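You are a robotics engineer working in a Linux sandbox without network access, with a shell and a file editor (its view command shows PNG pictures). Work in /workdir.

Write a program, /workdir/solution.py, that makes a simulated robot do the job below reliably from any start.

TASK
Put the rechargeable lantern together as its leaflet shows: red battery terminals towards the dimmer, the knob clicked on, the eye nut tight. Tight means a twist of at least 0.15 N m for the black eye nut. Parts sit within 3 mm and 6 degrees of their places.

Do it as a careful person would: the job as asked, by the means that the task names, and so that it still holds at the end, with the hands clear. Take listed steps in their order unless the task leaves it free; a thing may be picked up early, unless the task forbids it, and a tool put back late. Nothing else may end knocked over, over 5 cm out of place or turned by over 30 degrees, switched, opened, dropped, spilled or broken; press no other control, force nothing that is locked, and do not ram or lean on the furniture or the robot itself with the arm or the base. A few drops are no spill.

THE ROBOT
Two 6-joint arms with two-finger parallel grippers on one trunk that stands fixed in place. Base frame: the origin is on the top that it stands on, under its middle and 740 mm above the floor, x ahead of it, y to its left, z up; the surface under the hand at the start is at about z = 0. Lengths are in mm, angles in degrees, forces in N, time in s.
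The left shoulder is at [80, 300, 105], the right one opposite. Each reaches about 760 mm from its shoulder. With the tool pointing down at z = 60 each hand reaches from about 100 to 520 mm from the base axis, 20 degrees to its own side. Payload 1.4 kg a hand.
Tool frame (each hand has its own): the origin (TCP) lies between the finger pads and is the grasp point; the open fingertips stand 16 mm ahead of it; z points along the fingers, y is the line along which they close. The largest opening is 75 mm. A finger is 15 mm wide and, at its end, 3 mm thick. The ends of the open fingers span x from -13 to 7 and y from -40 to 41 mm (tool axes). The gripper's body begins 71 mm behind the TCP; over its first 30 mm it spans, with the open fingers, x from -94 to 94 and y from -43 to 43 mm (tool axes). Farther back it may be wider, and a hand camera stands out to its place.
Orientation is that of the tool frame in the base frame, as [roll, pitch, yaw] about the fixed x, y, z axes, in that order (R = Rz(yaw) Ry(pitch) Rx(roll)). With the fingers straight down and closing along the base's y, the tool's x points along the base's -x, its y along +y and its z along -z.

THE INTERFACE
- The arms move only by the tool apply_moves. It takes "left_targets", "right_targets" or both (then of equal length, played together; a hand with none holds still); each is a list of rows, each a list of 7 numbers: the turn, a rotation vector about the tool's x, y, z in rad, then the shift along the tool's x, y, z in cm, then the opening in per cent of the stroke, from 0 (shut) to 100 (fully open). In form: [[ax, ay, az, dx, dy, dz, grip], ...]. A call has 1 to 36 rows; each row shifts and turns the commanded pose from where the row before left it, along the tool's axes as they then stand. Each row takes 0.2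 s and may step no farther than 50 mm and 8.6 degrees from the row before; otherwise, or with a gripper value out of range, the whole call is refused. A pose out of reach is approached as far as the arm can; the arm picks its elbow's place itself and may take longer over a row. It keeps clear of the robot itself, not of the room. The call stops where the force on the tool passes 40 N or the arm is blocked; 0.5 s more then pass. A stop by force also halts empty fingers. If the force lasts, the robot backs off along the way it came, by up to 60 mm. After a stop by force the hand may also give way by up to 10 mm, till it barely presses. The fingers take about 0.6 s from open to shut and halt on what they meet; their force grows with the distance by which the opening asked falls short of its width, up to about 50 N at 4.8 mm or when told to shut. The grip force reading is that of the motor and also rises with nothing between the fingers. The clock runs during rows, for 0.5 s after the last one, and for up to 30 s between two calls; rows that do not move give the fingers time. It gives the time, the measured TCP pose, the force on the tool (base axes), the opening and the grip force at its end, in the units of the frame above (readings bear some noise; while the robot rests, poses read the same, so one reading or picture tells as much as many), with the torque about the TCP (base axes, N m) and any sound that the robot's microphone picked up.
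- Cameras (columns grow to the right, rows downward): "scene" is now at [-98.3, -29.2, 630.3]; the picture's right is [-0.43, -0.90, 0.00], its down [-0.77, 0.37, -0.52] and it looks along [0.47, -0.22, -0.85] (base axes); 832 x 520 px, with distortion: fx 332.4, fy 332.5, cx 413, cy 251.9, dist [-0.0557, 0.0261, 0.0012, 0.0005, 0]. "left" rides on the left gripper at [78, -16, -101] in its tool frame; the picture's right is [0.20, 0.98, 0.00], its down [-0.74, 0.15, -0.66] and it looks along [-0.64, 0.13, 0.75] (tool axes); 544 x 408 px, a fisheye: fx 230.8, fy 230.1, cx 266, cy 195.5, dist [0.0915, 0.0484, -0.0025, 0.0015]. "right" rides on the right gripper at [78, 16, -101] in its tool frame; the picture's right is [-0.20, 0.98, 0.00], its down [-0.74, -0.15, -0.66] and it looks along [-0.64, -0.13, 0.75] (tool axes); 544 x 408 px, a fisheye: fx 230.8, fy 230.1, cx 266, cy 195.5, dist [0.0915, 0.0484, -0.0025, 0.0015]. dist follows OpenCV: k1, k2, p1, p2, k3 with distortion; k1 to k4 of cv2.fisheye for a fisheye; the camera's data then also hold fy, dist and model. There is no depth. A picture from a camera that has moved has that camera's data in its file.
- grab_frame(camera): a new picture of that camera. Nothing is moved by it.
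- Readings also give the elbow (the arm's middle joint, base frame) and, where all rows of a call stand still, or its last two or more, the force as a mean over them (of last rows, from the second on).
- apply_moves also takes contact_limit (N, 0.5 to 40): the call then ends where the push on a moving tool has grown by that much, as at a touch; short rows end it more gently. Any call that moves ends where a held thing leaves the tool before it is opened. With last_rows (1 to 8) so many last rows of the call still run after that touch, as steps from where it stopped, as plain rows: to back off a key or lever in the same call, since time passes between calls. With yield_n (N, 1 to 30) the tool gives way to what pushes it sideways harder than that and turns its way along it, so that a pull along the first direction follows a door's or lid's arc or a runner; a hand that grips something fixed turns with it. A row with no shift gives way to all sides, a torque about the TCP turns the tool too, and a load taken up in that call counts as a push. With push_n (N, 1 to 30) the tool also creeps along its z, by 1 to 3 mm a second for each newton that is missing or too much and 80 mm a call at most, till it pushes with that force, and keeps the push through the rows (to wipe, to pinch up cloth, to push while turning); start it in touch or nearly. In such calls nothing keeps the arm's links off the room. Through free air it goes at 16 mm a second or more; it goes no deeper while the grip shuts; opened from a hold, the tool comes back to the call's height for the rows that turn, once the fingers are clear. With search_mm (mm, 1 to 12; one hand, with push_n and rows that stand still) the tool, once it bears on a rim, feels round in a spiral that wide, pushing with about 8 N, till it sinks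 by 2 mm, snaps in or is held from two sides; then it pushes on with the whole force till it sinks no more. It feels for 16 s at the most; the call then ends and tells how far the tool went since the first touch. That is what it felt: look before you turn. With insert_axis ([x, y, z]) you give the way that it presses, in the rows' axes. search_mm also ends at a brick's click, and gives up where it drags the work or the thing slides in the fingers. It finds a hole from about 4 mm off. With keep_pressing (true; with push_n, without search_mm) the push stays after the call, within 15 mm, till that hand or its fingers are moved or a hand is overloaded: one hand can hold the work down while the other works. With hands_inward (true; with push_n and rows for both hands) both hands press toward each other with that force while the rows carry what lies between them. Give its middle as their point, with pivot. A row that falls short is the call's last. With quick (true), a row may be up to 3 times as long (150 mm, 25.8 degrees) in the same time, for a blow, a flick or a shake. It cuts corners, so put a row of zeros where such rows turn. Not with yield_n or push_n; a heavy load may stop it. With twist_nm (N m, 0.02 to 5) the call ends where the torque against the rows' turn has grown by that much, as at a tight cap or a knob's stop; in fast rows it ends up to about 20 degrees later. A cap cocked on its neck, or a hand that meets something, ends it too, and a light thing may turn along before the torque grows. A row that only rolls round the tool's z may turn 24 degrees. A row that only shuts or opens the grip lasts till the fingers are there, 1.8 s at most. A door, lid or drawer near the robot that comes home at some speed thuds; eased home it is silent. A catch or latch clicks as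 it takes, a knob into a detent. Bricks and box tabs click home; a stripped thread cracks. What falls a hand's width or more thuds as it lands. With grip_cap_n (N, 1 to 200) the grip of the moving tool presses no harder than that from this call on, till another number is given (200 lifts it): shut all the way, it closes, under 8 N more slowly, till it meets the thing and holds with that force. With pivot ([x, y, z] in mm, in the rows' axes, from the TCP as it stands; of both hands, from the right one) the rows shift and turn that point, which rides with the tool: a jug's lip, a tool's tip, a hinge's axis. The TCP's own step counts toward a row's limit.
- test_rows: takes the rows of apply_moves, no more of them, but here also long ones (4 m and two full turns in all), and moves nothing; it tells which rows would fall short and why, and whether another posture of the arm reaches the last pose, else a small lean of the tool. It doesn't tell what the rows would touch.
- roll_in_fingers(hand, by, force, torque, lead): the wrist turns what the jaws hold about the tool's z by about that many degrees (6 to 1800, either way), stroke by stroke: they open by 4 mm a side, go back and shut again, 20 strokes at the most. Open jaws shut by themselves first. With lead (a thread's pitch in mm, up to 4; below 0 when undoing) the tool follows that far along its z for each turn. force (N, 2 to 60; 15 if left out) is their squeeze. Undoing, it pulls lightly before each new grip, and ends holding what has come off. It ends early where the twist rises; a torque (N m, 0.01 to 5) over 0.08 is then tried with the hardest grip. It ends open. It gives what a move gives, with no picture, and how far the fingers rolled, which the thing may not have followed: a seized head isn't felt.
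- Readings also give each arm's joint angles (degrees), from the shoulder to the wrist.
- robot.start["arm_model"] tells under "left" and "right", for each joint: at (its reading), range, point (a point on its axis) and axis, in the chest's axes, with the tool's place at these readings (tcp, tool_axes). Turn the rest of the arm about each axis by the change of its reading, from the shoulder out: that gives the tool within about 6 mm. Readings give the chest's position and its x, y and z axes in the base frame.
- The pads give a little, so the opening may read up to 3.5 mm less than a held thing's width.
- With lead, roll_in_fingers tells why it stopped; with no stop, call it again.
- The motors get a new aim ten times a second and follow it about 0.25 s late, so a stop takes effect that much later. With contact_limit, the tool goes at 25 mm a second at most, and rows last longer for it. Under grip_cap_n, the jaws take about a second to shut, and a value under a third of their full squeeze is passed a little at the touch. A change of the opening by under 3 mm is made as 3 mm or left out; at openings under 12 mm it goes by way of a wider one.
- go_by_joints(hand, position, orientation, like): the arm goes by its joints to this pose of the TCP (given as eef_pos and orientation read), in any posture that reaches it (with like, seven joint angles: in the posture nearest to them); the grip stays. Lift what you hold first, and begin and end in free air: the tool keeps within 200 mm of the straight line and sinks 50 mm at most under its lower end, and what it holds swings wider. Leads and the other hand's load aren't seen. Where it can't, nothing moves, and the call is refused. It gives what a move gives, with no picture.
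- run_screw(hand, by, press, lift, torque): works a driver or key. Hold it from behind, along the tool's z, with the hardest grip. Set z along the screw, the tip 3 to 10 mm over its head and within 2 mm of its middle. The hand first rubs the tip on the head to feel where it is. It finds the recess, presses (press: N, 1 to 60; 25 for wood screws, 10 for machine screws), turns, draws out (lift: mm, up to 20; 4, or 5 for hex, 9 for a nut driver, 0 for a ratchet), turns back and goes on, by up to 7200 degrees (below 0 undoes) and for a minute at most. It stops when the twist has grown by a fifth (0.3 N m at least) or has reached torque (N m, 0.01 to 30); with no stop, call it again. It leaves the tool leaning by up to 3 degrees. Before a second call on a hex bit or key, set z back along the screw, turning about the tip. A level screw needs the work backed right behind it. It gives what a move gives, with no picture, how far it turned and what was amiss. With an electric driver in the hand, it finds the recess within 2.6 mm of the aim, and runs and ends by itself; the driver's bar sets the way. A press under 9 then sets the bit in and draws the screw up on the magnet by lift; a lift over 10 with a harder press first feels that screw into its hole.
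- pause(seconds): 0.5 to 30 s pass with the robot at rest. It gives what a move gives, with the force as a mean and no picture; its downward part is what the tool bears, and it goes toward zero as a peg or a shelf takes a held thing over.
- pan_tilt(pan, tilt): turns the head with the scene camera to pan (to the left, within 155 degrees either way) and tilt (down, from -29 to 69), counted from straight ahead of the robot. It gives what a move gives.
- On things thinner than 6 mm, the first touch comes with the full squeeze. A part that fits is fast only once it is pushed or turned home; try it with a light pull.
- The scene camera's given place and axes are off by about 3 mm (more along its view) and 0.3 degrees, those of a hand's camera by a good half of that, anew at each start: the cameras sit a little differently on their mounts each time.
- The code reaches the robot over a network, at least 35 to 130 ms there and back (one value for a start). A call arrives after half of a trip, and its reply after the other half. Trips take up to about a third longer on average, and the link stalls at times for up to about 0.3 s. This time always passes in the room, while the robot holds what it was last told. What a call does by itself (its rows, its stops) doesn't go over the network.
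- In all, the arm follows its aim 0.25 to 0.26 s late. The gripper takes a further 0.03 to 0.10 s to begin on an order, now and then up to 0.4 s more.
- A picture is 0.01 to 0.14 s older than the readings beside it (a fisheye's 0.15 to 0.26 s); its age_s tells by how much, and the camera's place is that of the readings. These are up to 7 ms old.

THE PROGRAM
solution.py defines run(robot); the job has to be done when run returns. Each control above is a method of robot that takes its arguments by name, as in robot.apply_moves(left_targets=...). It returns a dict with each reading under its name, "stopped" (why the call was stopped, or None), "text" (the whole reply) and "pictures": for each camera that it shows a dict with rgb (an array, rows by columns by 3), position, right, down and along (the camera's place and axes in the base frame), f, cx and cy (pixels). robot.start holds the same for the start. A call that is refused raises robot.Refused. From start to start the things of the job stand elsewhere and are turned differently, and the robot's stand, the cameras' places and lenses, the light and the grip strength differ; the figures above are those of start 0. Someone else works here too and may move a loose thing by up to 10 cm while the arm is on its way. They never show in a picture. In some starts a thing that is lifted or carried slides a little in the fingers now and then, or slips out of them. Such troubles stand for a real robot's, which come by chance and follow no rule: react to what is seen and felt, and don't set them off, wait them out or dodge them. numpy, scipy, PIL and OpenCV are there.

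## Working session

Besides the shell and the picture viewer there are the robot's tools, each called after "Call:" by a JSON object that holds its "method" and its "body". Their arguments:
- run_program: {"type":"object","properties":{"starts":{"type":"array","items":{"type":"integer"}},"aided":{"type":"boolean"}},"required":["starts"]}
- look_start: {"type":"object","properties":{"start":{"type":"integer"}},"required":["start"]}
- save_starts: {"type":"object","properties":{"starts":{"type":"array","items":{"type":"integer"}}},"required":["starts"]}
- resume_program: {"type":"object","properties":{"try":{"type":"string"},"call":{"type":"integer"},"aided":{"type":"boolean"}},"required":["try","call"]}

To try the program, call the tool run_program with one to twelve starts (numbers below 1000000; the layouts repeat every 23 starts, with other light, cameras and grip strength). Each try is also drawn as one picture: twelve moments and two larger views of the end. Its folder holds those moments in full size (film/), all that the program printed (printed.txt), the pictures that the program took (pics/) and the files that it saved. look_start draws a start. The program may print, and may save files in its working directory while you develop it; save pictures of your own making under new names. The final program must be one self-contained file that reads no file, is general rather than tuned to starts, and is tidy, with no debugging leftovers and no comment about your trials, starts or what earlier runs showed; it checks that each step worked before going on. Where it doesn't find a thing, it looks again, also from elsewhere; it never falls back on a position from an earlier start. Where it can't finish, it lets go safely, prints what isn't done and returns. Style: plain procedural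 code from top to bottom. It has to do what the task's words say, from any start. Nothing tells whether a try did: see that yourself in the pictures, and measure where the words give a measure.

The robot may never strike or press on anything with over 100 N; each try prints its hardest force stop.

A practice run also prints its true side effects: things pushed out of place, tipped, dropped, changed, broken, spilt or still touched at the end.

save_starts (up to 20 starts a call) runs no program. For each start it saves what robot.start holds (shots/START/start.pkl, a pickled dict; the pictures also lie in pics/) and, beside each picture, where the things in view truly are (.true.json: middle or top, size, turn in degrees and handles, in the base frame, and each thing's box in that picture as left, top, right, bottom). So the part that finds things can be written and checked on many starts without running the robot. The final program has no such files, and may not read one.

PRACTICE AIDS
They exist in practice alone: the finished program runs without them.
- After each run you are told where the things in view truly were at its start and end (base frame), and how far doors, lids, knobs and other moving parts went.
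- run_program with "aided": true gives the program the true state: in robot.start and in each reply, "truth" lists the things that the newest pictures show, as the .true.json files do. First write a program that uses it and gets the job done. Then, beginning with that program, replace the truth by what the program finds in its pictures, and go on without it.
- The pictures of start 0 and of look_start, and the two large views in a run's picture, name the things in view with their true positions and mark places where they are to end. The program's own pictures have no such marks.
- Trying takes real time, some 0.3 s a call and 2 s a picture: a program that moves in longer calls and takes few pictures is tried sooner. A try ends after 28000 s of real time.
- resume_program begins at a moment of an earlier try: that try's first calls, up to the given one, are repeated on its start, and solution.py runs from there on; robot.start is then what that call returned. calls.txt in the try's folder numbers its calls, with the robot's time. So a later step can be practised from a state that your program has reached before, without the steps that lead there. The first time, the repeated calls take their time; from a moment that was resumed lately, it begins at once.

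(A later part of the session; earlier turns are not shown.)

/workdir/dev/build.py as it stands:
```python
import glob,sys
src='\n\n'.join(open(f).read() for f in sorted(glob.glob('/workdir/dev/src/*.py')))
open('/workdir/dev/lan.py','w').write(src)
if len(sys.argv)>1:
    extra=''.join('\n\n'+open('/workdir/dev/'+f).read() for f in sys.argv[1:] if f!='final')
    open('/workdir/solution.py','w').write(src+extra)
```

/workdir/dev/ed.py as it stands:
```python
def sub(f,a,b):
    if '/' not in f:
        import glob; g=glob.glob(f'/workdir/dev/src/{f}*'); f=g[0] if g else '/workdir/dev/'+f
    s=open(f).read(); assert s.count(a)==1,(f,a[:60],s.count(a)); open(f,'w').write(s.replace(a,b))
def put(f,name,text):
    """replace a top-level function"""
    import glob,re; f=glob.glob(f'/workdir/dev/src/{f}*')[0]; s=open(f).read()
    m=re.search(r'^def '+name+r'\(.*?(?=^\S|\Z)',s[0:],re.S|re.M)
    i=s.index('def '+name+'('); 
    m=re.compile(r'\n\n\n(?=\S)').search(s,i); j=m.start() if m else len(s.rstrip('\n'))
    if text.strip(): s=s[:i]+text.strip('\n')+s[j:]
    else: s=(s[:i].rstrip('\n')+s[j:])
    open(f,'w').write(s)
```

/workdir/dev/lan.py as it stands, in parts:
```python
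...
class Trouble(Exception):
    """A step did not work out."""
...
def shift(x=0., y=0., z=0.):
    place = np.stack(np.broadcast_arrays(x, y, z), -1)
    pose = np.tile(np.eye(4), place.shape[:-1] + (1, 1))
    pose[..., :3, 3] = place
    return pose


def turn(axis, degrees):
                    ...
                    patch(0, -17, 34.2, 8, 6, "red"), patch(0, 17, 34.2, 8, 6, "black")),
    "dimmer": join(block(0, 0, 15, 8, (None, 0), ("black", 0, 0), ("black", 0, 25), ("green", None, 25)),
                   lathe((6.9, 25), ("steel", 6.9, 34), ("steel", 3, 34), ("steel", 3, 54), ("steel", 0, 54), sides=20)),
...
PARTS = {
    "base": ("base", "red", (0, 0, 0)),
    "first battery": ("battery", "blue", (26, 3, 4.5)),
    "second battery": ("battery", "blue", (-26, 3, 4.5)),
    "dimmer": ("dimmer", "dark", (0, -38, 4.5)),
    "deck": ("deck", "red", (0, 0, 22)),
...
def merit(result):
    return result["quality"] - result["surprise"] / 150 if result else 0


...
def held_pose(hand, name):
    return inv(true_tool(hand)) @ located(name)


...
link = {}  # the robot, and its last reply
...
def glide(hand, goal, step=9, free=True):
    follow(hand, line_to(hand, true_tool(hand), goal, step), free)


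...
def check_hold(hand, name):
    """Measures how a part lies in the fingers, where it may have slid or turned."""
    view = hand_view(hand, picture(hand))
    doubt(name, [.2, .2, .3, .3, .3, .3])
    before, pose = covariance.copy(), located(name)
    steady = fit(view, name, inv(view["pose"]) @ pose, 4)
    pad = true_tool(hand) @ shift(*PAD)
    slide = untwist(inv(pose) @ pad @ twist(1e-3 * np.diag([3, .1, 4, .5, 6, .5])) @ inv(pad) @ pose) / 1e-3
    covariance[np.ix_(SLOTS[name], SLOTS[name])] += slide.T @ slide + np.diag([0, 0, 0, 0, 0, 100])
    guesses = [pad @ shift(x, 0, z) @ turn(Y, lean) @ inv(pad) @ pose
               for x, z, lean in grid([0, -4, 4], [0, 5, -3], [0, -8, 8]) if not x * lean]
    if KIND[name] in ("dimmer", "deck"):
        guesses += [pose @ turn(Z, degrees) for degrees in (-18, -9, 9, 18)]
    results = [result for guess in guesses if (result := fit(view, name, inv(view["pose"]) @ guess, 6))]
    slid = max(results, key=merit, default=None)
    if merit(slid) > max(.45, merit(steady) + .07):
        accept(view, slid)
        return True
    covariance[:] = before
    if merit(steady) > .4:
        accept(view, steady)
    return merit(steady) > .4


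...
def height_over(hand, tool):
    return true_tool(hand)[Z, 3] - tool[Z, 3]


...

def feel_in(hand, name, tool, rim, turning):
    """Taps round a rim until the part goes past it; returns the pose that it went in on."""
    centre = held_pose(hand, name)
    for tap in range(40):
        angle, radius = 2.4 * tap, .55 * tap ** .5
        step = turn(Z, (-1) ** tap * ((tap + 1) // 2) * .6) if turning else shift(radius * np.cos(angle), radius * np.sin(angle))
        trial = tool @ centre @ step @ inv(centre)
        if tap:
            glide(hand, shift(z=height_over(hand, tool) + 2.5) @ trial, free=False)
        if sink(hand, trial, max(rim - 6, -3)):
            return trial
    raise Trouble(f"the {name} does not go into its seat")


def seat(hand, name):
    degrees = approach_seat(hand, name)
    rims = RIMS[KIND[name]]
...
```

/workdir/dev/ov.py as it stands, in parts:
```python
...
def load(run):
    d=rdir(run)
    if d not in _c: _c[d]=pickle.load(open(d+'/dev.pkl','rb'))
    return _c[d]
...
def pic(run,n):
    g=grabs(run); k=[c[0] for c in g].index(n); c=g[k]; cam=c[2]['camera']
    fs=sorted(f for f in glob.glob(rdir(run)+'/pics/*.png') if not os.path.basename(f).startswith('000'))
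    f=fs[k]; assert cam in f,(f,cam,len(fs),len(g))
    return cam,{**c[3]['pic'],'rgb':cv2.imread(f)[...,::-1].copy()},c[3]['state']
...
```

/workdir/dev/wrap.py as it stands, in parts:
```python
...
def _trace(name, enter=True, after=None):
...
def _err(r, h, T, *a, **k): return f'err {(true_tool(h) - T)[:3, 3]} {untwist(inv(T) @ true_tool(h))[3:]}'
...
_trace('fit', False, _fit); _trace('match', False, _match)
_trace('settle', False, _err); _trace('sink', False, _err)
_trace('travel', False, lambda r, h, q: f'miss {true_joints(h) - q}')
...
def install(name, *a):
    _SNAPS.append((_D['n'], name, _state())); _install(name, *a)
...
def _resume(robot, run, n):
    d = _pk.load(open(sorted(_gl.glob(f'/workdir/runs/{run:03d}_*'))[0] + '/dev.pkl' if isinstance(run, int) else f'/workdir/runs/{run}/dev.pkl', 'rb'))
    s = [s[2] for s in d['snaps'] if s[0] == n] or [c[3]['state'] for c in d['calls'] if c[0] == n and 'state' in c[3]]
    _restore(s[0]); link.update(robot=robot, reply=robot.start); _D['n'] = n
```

View /workdir/tmp/o.png

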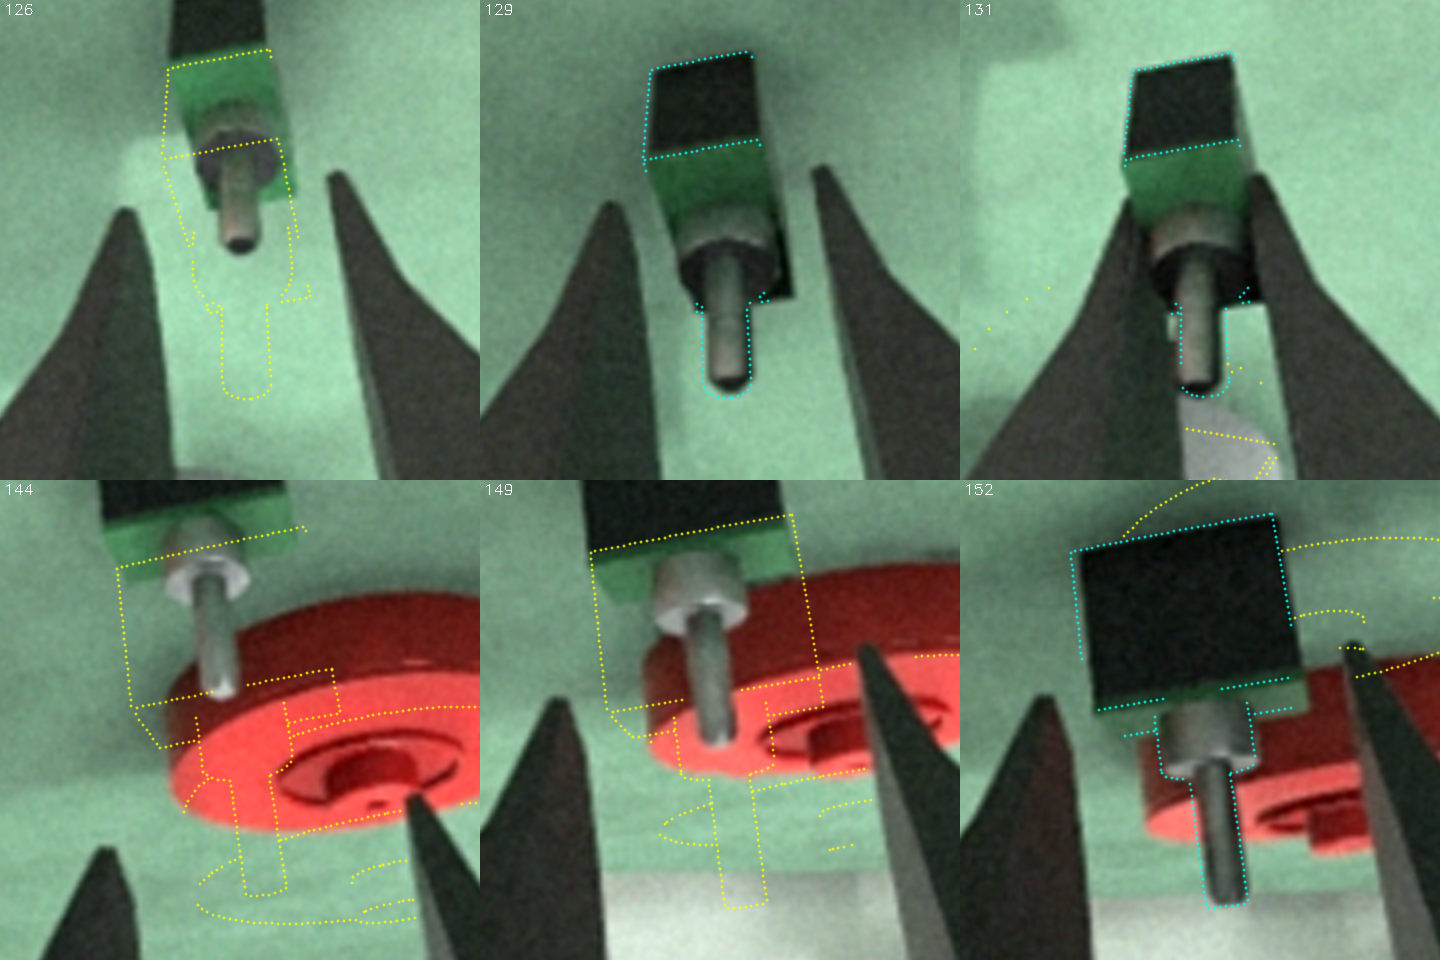

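```bash
cd /workdir/dev; ls ../runs/014_start23/pics | head -20 | tr '\n' ' '; python3 - <<'E'
from ed import *
sub('ov.py',"""f=fs[k]; assert""","""f=fs[k+len(fs)-len(g)]; assert""")
E
GAIN=1.4 python3 ov.py 14 dimmer 120 4 126 129 131 144 149 152
```

```text
141_right.json 141_right.png 143_right.json 143_right.png 147_right.json 147_right.png 149_right.json 149_right.png 154_right.json 154_right.png 158_right.json 158_right.png 160_right.json 160_right.png 168_right.json 168_right.png 172_right.json 172_right.png 175_right.json 175_right.png 
```

View /workdir/tmp/o.png

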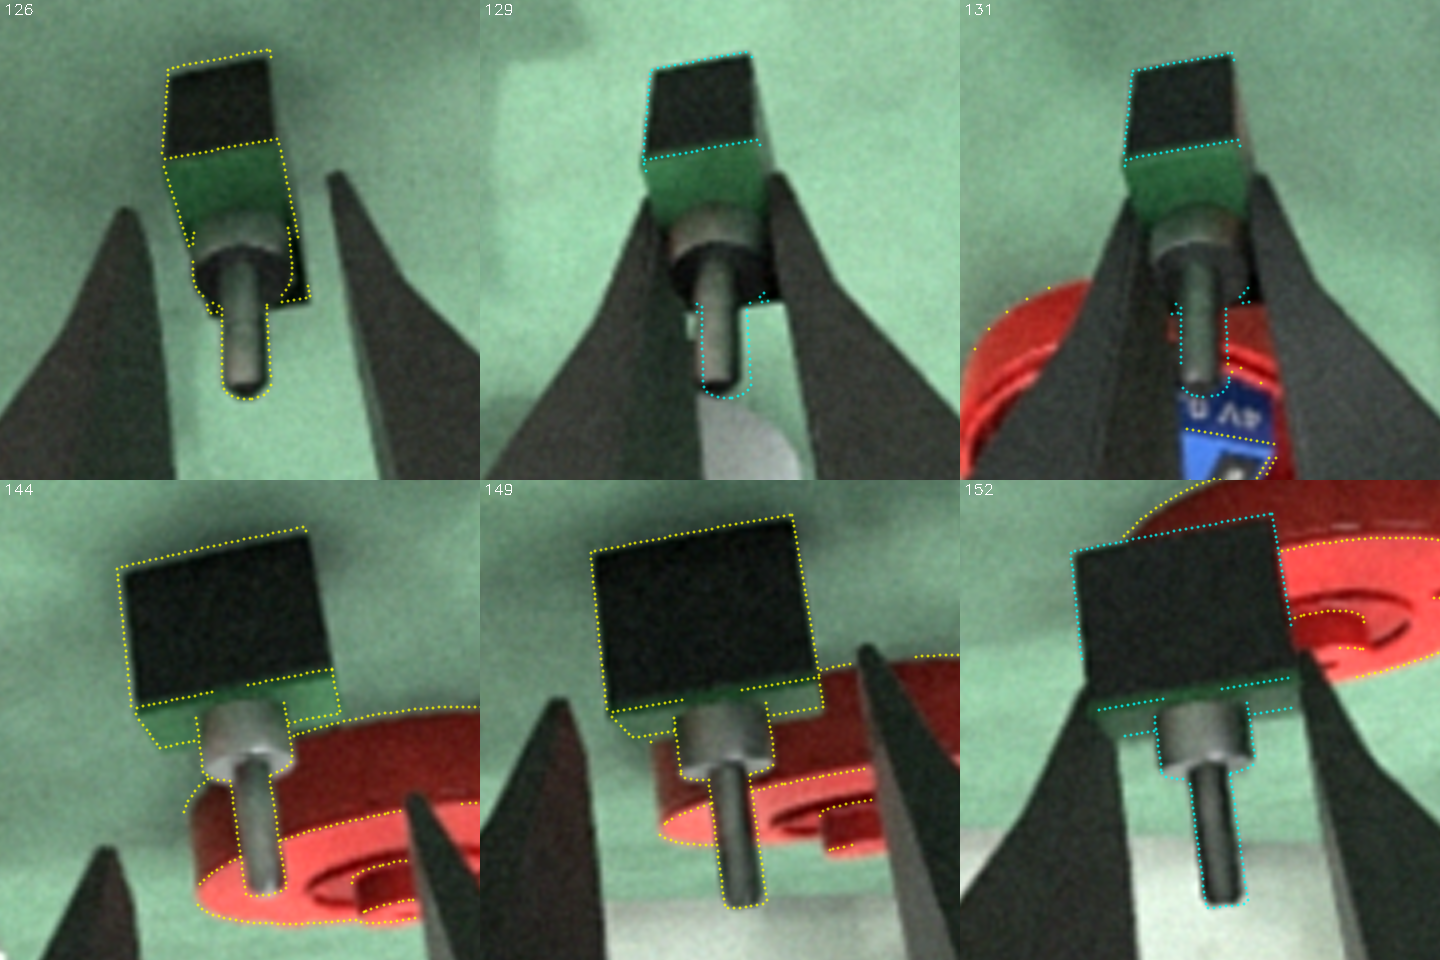

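```bash
cd /workdir/dev; python3 - <<'E'
from ed import *
sub('20','''("black", 0, 25), ("green", None, 25))''','''("black", 0, 23.4), ("green", 0, 25), ("green", None, 25))''')
sub('85','merit(steady) + .07','merit(steady) + .15')
put('85','sink','''
def sink(hand, tool, height, step=8):
    """Lowers the hand to a height over a pose in short steps; returns whether nothing held it up."""
    aim = height_over(hand, tool)
    while aim > height:
        aim = max(height, aim - step)
        glide(hand, shift(z=aim) @ tool, 4, free=False)
        if height_over(hand, tool) > aim + 2.4:
            return False
    return True
''')
put('85','feel_in','''
def feel_in(hand, name, tool, rim, turning):
    """Taps round a rim until the part goes past it; returns the pose that it went in on."""
    centre, touches = held_pose(hand, name), []
    for tap in range(40):
        angle, radius = 2.4 * tap, .45 * tap ** .5
        step = turn(Z, (-1) ** tap * ((tap + 1) // 2) * .6) if turning else shift(radius * np.cos(angle), radius * np.sin(angle))
        trial = tool @ centre @ step @ inv(centre)
        if touches:
            glide(hand, shift(z=np.median(touches) + 2) @ trial, free=False)
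            glide(hand, shift(z=np.median(touches) - 3) @ trial, 4, free=False)
        if (not touches or height_over(hand, tool) < np.median(touches) - 1) and sink(hand, trial, max(rim - 6, -3), 2.5):
            return trial
        touches.append(height_over(hand, tool))
    raise Trouble(f"the {name} does not go into its seat")
''')
sub('wrap.py',"_trace('settle', False, _err)","_trace('glide', False, lambda r, h, T, *a, **k: _err(r, h, T) if k.get('free') is False and not a[:1] == () else None)\n_trace('settle', False, _err)")
sub('wrap.py',"_trace('sink', False, _err)","_trace('sink', False, lambda r, h, T, *a, **k: f'h {height_over(h, T):.1f}')")
E
cat > exp.py <<'E'
def _main(robot):
    _resume(robot, 14, 136)
    link['reply'] = robot.start
    for name in list(PARTS)[3:]: install(name)
E
grep -n "^13[3-9]" ../runs/014_start23/calls.txt; head -3 ../runs/014_start23/calls.txt; python3 - <<'E'
from ov import *
print([(c[0],c[1]) for c in load(14)['calls'][18:26]])
E
```

```text
133:133 243.1 s apply_moves
134:134 244.2 s apply_moves
135:135 245.2 s apply_moves
136:136 247.9 s apply_moves
137:137 250.1 s apply_moves
138:138 250.2 s grab_frame
139:139 251.9 s apply_moves
1 1.5 s pan_tilt
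2 1.5 s grab_frame
3 3.3 s pan_tilt
[(133, 'apply_moves'), (134, 'apply_moves'), (135, 'apply_moves'), (136, 'apply_moves'), (137, 'apply_moves'), (138, 'grab_frame'), (139, 'apply_moves'), (140, 'apply_moves')]
```

```bash
cd /workdir/dev; cat > exp.py <<'E'
def _main(robot):
    _resume(robot, 14, 138)
    for name in list(PARTS)[3:]: install(name)
E
python3 build.py wrap.py exp.py
```

```text
(no output)
```

Call:
{"method": "resume_program", "body": {"try": "runs/014_start23", "call": 138, "aided": true}}

```text
start 23: the program ran to its end; ended at 461 s after 156 calls; force stops 0; side effects: wl knob is still touched; picture: runs/015_start23/film.png
truly, at the start (base frame, mm): lantern base middle [373.0, -157.0, 79.0], turned -28.0 degrees; blue battery middle [239.0, -416.0, 17.0], turned 130.0 degrees; blue battery middle [242.0, -190.0, 17.0], turned 73.0 degrees; dimmer switch middle [138.0, -110.0, 27.0], turned -20.0 degrees; lantern deck middle [219.0, 10.0, 18.0], turned -71.0 degrees; reflector ring middle [162.0, -208.0, 7.0], turned 53.0 degrees; lamp column middle [266.0, -491.0, 32.0], turned -122.0 degrees; clear globe middle [618.0, -413.0, 42.0], turned 112.0 degrees; lantern hood middle [370.0, -398.0, 14.0], turned -164.0 degrees; yellow dimmer knob middle [383.0, 6.0, 8.0], turned 29.0 degrees; black eye nut middle [472.0, -308.0, 15.0], turned -68.0 degrees; lantern leaflet middle [571.0, -26.0, 133.0], turned -59.0 degrees
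truly, at the end (base frame, mm): lantern base middle [373.0, -157.0, 79.0], turned -28.0 degrees; dimmer switch middle [356.0, -191.0, 31.0], turned 152.0 degrees; lantern deck middle [374.0, -158.0, 42.0], turned -28.0 degrees; reflector ring middle [162.0, -208.0, 7.0], turned 53.0 degrees; clear globe middle [618.0, -413.0, 42.0], turned 112.0 degrees; lantern hood middle [370.0, -398.0, 14.0], turned -164.0 degrees; yellow dimmer knob middle [357.0, -191.0, 85.0], turned 2.0 degrees; black eye nut middle [472.0, -308.0, 15.0], turned -68.0 degrees; lantern leaflet middle [571.0, -26.0, 133.0], turned -59.0 degrees; clamp disc middle [-118.0, 642.0, 5.0], turned -59.0 degrees; scrap tray middle [-202.0, 520.0, 12.0], turned -59.0 degrees; burnt transformer middle [-180.0, 732.0, 14.0], turned -39.0 degrees; new transformer middle [-292.0, 660.0, 14.0], turned 11.0 degrees
EXC Trouble('the base does not show')
placed 4 cpu 11 real 245
```

```bash
cd /workdir; sed -i 's/\^    \[a-z^\]/^ /' dev/lg; dev/lg 15 | grep -v "refine(right,.* battery\|glide" | head -120
```

```text
[ 138] install(dimmer)
[ 138] examine(right,dimmer)
[ 140] -> True errors [ 0.8 0.09 0.18 -0.04 1.56 -2.87] [-0.58 -0.95 -1.58 0.18 0.01 -0.03]
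[ 140] plan_part(dimmer,10)
[ 140] -> (right,(1,4,27),None) tilt -40
[ 140] pick(right,dimmer,(1,4,27))
[ 143] sight(right,base) -> False m0.54 q0.40 s1 <370.6,-159.1,0.1,-27>
[ 146] settle(right,<240.3,-124.1,59.1,-89>,1.5) err [-0.72 -0.12 -0.93] [-0.12 -0. -0.02]
[ 147] sight(right,base) -> False m0.58 q0.37 s1 <370.8,-159.3,0.1,-27>
[ 150] settle(right,<240.3,-124.0,34.1,-89>,0.7) err [-0.54 0.01 -0.01] [-0.01 -0.05 0.05]
[ 151] refine(right,dimmer,6) -> True q0.68 s10 <240.2,-119.1,0.0,1>
[ 152] set_gap(right,0){'grip_cap_n': 35} gap 29.2 force 31.3
[ 154] check_hold(right,dimmer) -> True q0.63 s3 d[-0.18 -0.89 -0.8 -0.31 0.36 -0.02] held [17.9 0.18 29.11] mid [ 239.79 -120.3 79. ] yaw 0 tilt 0.8 TRUE [242.0, -117.0, 80.0] -180.0 0
[ 154] seat(right,dimmer)
[ 154] approach_seat(right,dimmer)
[ 156] check_hold(right,dimmer) -> True q0.50 s2 d[ 0.17 0.2 -0.32 -0.05 -0.25 0.24] held [17.96 0.01 29.48] mid [ 353.44 -192.62 78.33] yaw -27 tilt 0.2 TRUE [354.0, -190.0, 80.0] 152.0 1
[ 157] -> 0 
[ 159] settle(right,<350.8,-197.7,52.7,-118>,1.5,[18, 0, 29]) err [-0.75 0.37 -0.74] [-0.12 0.01 -0.02]
[ 160] refine(right,dimmer) -> True q0.47 s3 d[-0.05 -0.17 0.31 0.21 0.13 -0.04] [18.31 0.99 31.05]
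[ 160] refine(right,base) -> True q0.71 s2 <370.7,-159.3,0.2,-27>
[ 160] settle(right,<350.9,-197.4,51.5,-117>,0.8,[18, 0, 29]) err [-0.23 -0.5 0.44] [-0. -0.18 0.04]
[ 161] sink(right,<350.9,-197.4,38.5,-117>,13) -> True h 12.2
[ 161] feel_in(right,dimmer,<350.9,-197.4,38.5,-117>,10,False)
[ 165] sink(right,<350.9,-197.4,38.5,-117>,4,2.5) -> True h 1.8
[ 165] -> <350.9,-197.4,38.5,-117> 
[ 166] sink(right,<350.9,-197.4,38.5,-117>,-2.5) -> True h -1.0
[ 166] -> (<350.9,-197.4,38.5,-117>,0) 
[ 166] release(right,dimmer,base,<0.0,-38.0,4.5,0>,45)
[ 170] refine(right,dimmer) -> True q0.70 s5 [ 0. -37.7 4.34] tilt [0.33 0.59]
[ 170] install(deck)
[ 170] examine(right,deck)
[ 172] -> True errors [ 0.69 0.05 0.35 -0.16 1.51 -2.98] [-0.43 -0.81 -2.19 0.22 -0.08 -0.03]
[ 172] plan_part(deck,10)
[ 172] -> (right,(0,11,28),<220.0,-20.0,0.0,0>) tilt -5
[ 172] pick(right,deck,(0,11,28))
[ 175] refine(right,dimmer) -> True q0.67 s1 [ 0.04 -37.83 4.63] tilt [0.47 0.61]
[ 176] settle(right,<215.8,7.7,66.5,-145>,1.5) err [ 0.65 -0.27 0.92] [-0.24 0.08 0.25]
[ 177] refine(right,dimmer) -> True q0.69 s1 [ 0.08 -37.86 4.74] tilt [0.56 0.55]
[ 181] settle(right,<215.8,7.7,41.5,-145>,0.7) err [ 0.09 -0.48 -0.45] [-0.01 0.2 0.02]
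[ 182] refine(right,deck,6) -> True q0.91 s1 <214.8,7.0,-0.1,-65>
[ 183] set_gap(right,0){'grip_cap_n': 35} gap 26.6 force 32.3
[ 185] check_hold(right,deck) -> True q0.90 s0 d[ 0.07 -0.3 0.05 -0.08 0.08 -0.2 ] held [ 5.8 -0.02 40.66] mid [214.67 5.68 69.21] yaw -65 tilt 0.3 TRUE [219.0, 8.0, 69.0] -71.0 0
[ 185] put_down(right,deck,<220.0,-20.0,0.0,0>)
[ 187] check_hold(right,deck) -> True q0.92 s13 d[ 0.01 0.35 -0.44 1.17 0.11 -0.19] held [ 5.49 -0.09 41.13] mid [221.97 -17.11 74.41] yaw -1 tilt 1.5 TRUE [227.0, -15.0, 74.0] -5.0 2
[ 189] settle(right,<219.5,-17.5,47.4,-80>,1.5) err [ 0.06 -1.35 -0.28] [ 0.03 -0.18 0.14]
[ 190] sink(right,<219.5,-17.5,41.4,-80>,-2) -> False h 0.9
[ 190] release(right,deck,None,<220.0,-20.0,0.0,0>,55)
[ 193] examine(right,deck)
[ 195] -> True errors [ 0.78 0.09 0.32 -0.14 1.53 -2.95] [-0.37 -0.82 -2.19 0.22 -0.1 -0.03]
[ 195] plan_part(deck,10)
[ 195] -> (right,(0,17,0),None) tilt 25
[ 195] pick(right,deck,(0,17,0))
[ 199] settle(right,<212.9,-20.2,65.8,-4>,1.5) err [-0.38 -1.03 -0.55] [-0. 0.24 -0.18]
[ 202] settle(right,<213.3,-20.0,40.8,-4>,0.7) err [ 0.41 -0.12 -0.35] [-0.16 0.12 -0.04]
[ 203] refine(right,deck,6) -> True q0.95 s2 <219.3,-20.5,0.0,-4>
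[ 204] set_gap(right,0){'grip_cap_n': 35} gap 26.4 force 33.4
[ 206] check_hold(right,deck) -> True q0.93 s1 d[ 0.17 0.09 0.05 0.49 0.06 -0.2 ] held [-12.19 -0.1 39.61] mid [218.96 -22.05 70.27] yaw -4 tilt 0.6 TRUE [224.0, -20.0, 70.0] -5.0 1
[ 206] seat(right,deck)
[ 206] approach_seat(right,deck)
[ 208] check_hold(right,deck) -> True q0.92 s0 d[ 0.01 0.01 0.1 -0.08 -0.05 0.21] held [-12.14 -0.1 39.53] mid [ 270.56 -208.06 183.17] yaw -26 tilt 0.4 TRUE [270.0, -206.0, 184.0] -27.0 0
[ 210] -> 0 
[ 212] settle(right,<365.9,-155.8,182.1,-27>,1.5,[-12, 0, 40]) err [-0.27 -1.21 -0.42] [-0.1 0.16 0.19]
[ 213] refine(right,deck) -> True q0.93 s0 d[ 0.01 0.02 0.04 0.01 -0.05 0.05] [-11.78 0.81 41.54]
[ 213] refine(right,base) -> False None <370.8,-158.6,0.2,-27>
[ 213] refine(right,dimmer) -> False None [ 0.06 -37.86 4.73] tilt [0.56 0.55]
[ 216] settle(right,<365.9,-155.8,181.1,-27>,0.8,[-12, 0, 40]) err [-0.11 0.31 -0.4 ] [ 0.06 0.01 -0.12]
[ 216] sink(right,<365.9,-155.8,63.1,-27>,118) -> True h 117.6
[ 216] feel_in(right,deck,<365.9,-155.8,63.1,-27>,115,False)
[ 220] sink(right,<365.9,-155.8,63.1,-27>,109,2.5) -> True h 109.3
[ 220] -> <365.9,-155.8,63.1,-27> 
[ 221] sink(right,<365.9,-155.8,63.1,-27>,16.5) -> False h 104.5
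[ 221] feel_in(right,deck,<365.9,-155.8,63.1,-27>,13.5,True)
[ 233] sink(right,<365.9,-155.8,63.1,-27>,7.5,2.5) -> False h 77.2
[ 262] sink(right,<365.9,-155.8,63.1,-27>,7.5,2.5) -> True h 7.9
[ 262] -> <365.9,-155.8,63.1,-27> 
[ 264] sink(right,<365.9,-155.8,63.1,-27>,-2.5) -> False h 0.3
[ 264] -> (<365.9,-155.8,63.1,-27>,0) 
[ 264] release(right,deck,base,<0.0,0.0,22.0,0>,141.5)
[ 268] sight(right,base) -> False m0.92 None <370.8,-158.6,0.2,-27>
[ 268] sight(right,base){'far': True} -> False m0.93 None <370.8,-158.6,0.2,-27>
[ 268] refine(right,deck) -> True q0.96 s0 [ 0.14 -0.1 22.1 ] tilt [ 0.04 -0.02]
[ 268] -> False 
[ 268] install(knob)
[ 268] examine(right,knob)
[ 270] sight(right,base) -> False m0.13 <371.2,-159.1,0.2,-27>
[ 270] -> True errors [ 0.79 0.16 0.23 -0.05 1.53 -3.05] [-0.25 -0.72 -2.05 0.2 -0.14 -0.03]
[ 270] plan_part(knob,10)
[ 270] -> (right,(0,14,11),None) tilt 10
[ 270] pick(right,knob,(0,14,11))
[ 276] settle(right,<379.3,1.9,44.7,110>,1.5) err [-0.65 -1.25 -0.13] [ 0.36 -0.03 -0.02]
[ 278] settle(right,<379.3,2.0,19.7,110>,0.7) err [-0.03 -0.34 -0.05] [0.13 0.08 0.08]
[ 279] refine(right,knob,6) -> True q0.86 s1 <378.0,5.5,-0.1,-0>
[ 280] set_gap(right,0){'grip_cap_n': 35} gap 15.8 force 28.8
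[ 282] check_hold(right,knob) -> True q0.85 s1 d[-0.44 0.46 -0.22 -0.02 0.01 0. ] held [ 1.91 -0.25 19.13] mid [375.48 4.47 58.64] yaw -0 tilt 0.5 TRUE [381.0, 5.0, 58.0] 29.0 0
[ 282] seat(right,knob)
[ 282] approach_seat(right,knob)
[ 284] check_hold(right,knob) -> True q0.79 s0 d[ 0.06 -0.05 -0.09 -0.01 -0.01 0. ] held [ 1.84 -0.21 19.2 ] mid [ 355.3 -193.84 84.59] yaw -27 tilt 0.4 TRUE [357.0, -193.0, 86.0] 1.0 1
[ 285] sight(right,base) -> False m0.95 None <371.2,-159.1,0.2,-27>
[ 285] sight(right,base){'far': True} -> False m0.96 None <371.2,-159.1,0.2,-27>
[ 285] refine(right,deck) -> True q0.96 s2 [ 0.21 -0.02 22.05] tilt [ 0.5 -0.1]
[ 285] -> False 
[ 287] check_hold(right,knob) -> True q0.77 s0 d[ 0.05 -0.06 -0.08 -0.03 -0.04 0.02] held [ 1.73 -0.21 19.28] mid [ 354.05 -193.58 80.76] yaw -27 tilt 1.0 TRUE [356.0, -191.0, 83.0] 2.0 1
[ 288] sight(right,base) -> False m0.95 None <371.4,-158.9,0.2,-27>
[ 288] sight(right,base){'far': True} -> False m0.96 None <371.4,-158.9,0.2,-27>
[ 288] refine(right,deck) -> True q0.97 s8 [ 0.23 -0.03 22.07] tilt [ 0.67 -0.21]
[ 288] -> False 
[ 290] check_hold(right,knob) -> True q0.77 s0 d[-0.01 -0.02 -0.08 -0.03 -0.02 0. ] held [ 1.73 -0.22 19.4 ] mid [ 354.89 -192.52 82.18] yaw -27 tilt 0.8 TRUE [357.0, -190.0, 84.0] 2.0 1
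[ 291] sight(right,base) -> False m0.96 None <371.4,-158.9,0.2,-27>
[ 291] sight(right,base){'far': True} -> False m0.95 None <371.4,-158.9,0.2,-27>
[ 291] refine(right,deck) -> True q0.97 s4 [ 0.24 -0.02 22.13] tilt [ 0.83 -0.31]
[ 291] -> False 
[ 293] check_hold(right,knob) -> True q0.76 s0 d[ 0.03 -0.03 -0.08 -0.01 0. 0. ] held [ 1.69 -0.2 19.47] mid [ 355.29 -193.64 82.66] yaw -27 tilt 1.0 TRUE [357.0, -191.0, 85.0] 2.0 1
[ 294] sight(right,base) -> False m0.98 None <371.5,-158.9,0.2,-27>
[ 294] sight(right,base){'far': True} -> False m0.92 None <371.5,-158.9,0.2,-27>
[ 294] refine(right,deck) -> True q0.97 s5 [ 0.25 -0.02 22.17] tilt [ 0.91 -0.42]
[ 294] -> False 
[ 294] TROUBLE in approach_seat the base does not show
[ 294] TROUBLE in seat the base does not show
[ 294] TROUBLE in install the base does not show
[ 294] Traceback (most recent call last):
```

```bash
cd /workdir/dev; GAIN=1.2 python3 ov.py 15 deck 250 2 172 182 195 206 209 213 268 285 294; ./lg 15 220 236 | grep glide | cut -d' ' -f2,4- | head -14
```

```text
220] False} err [0.04 0.65 0.32] [ 0.16 0.02 -0.11]
221] False} err [ 0.82 -0.68 3.22] [0.13 0.13 0.16]
222] False} err [0.61 0.42 0.2 ] [ 0.03 0.02 -0.02]
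223] False} err [0.3 0.1 0.7] [ 0.03 -0.08 -0.02]
224] False} err [ 0.19 -0.52 0.72] [0.08 0.12 0.07]
225] False} err [ 0.07 0.56 -0.29] [-0.02 -0.08 -0.11]
226] False} err [ 0.58 -0.64 0.93] [-0.16 0.12 0.16]
227] False} err [0.15 0.53 1.23] [0.19 0.03 0.08]
228] False} err [ 0.74 -0.07 0.32] [-0.28 -0.1 -0.2 ]
229] False} err [1.52 0.43 1.63] [ 0.02 0.12 -0.01]
230] False} err [0.91 0.49 1.23] [ 0.14 -0.07 -0. ]
231] False} err [0.9 0.29 2.05] [ 0.13 0.13 -0.01]
232] False} err [0.38 0.66 0.06] [-0.02 0.02 -0.1 ]
233] False} err [ 0.89 -0.04 2.66] [0.01 0.03 0.27]
```

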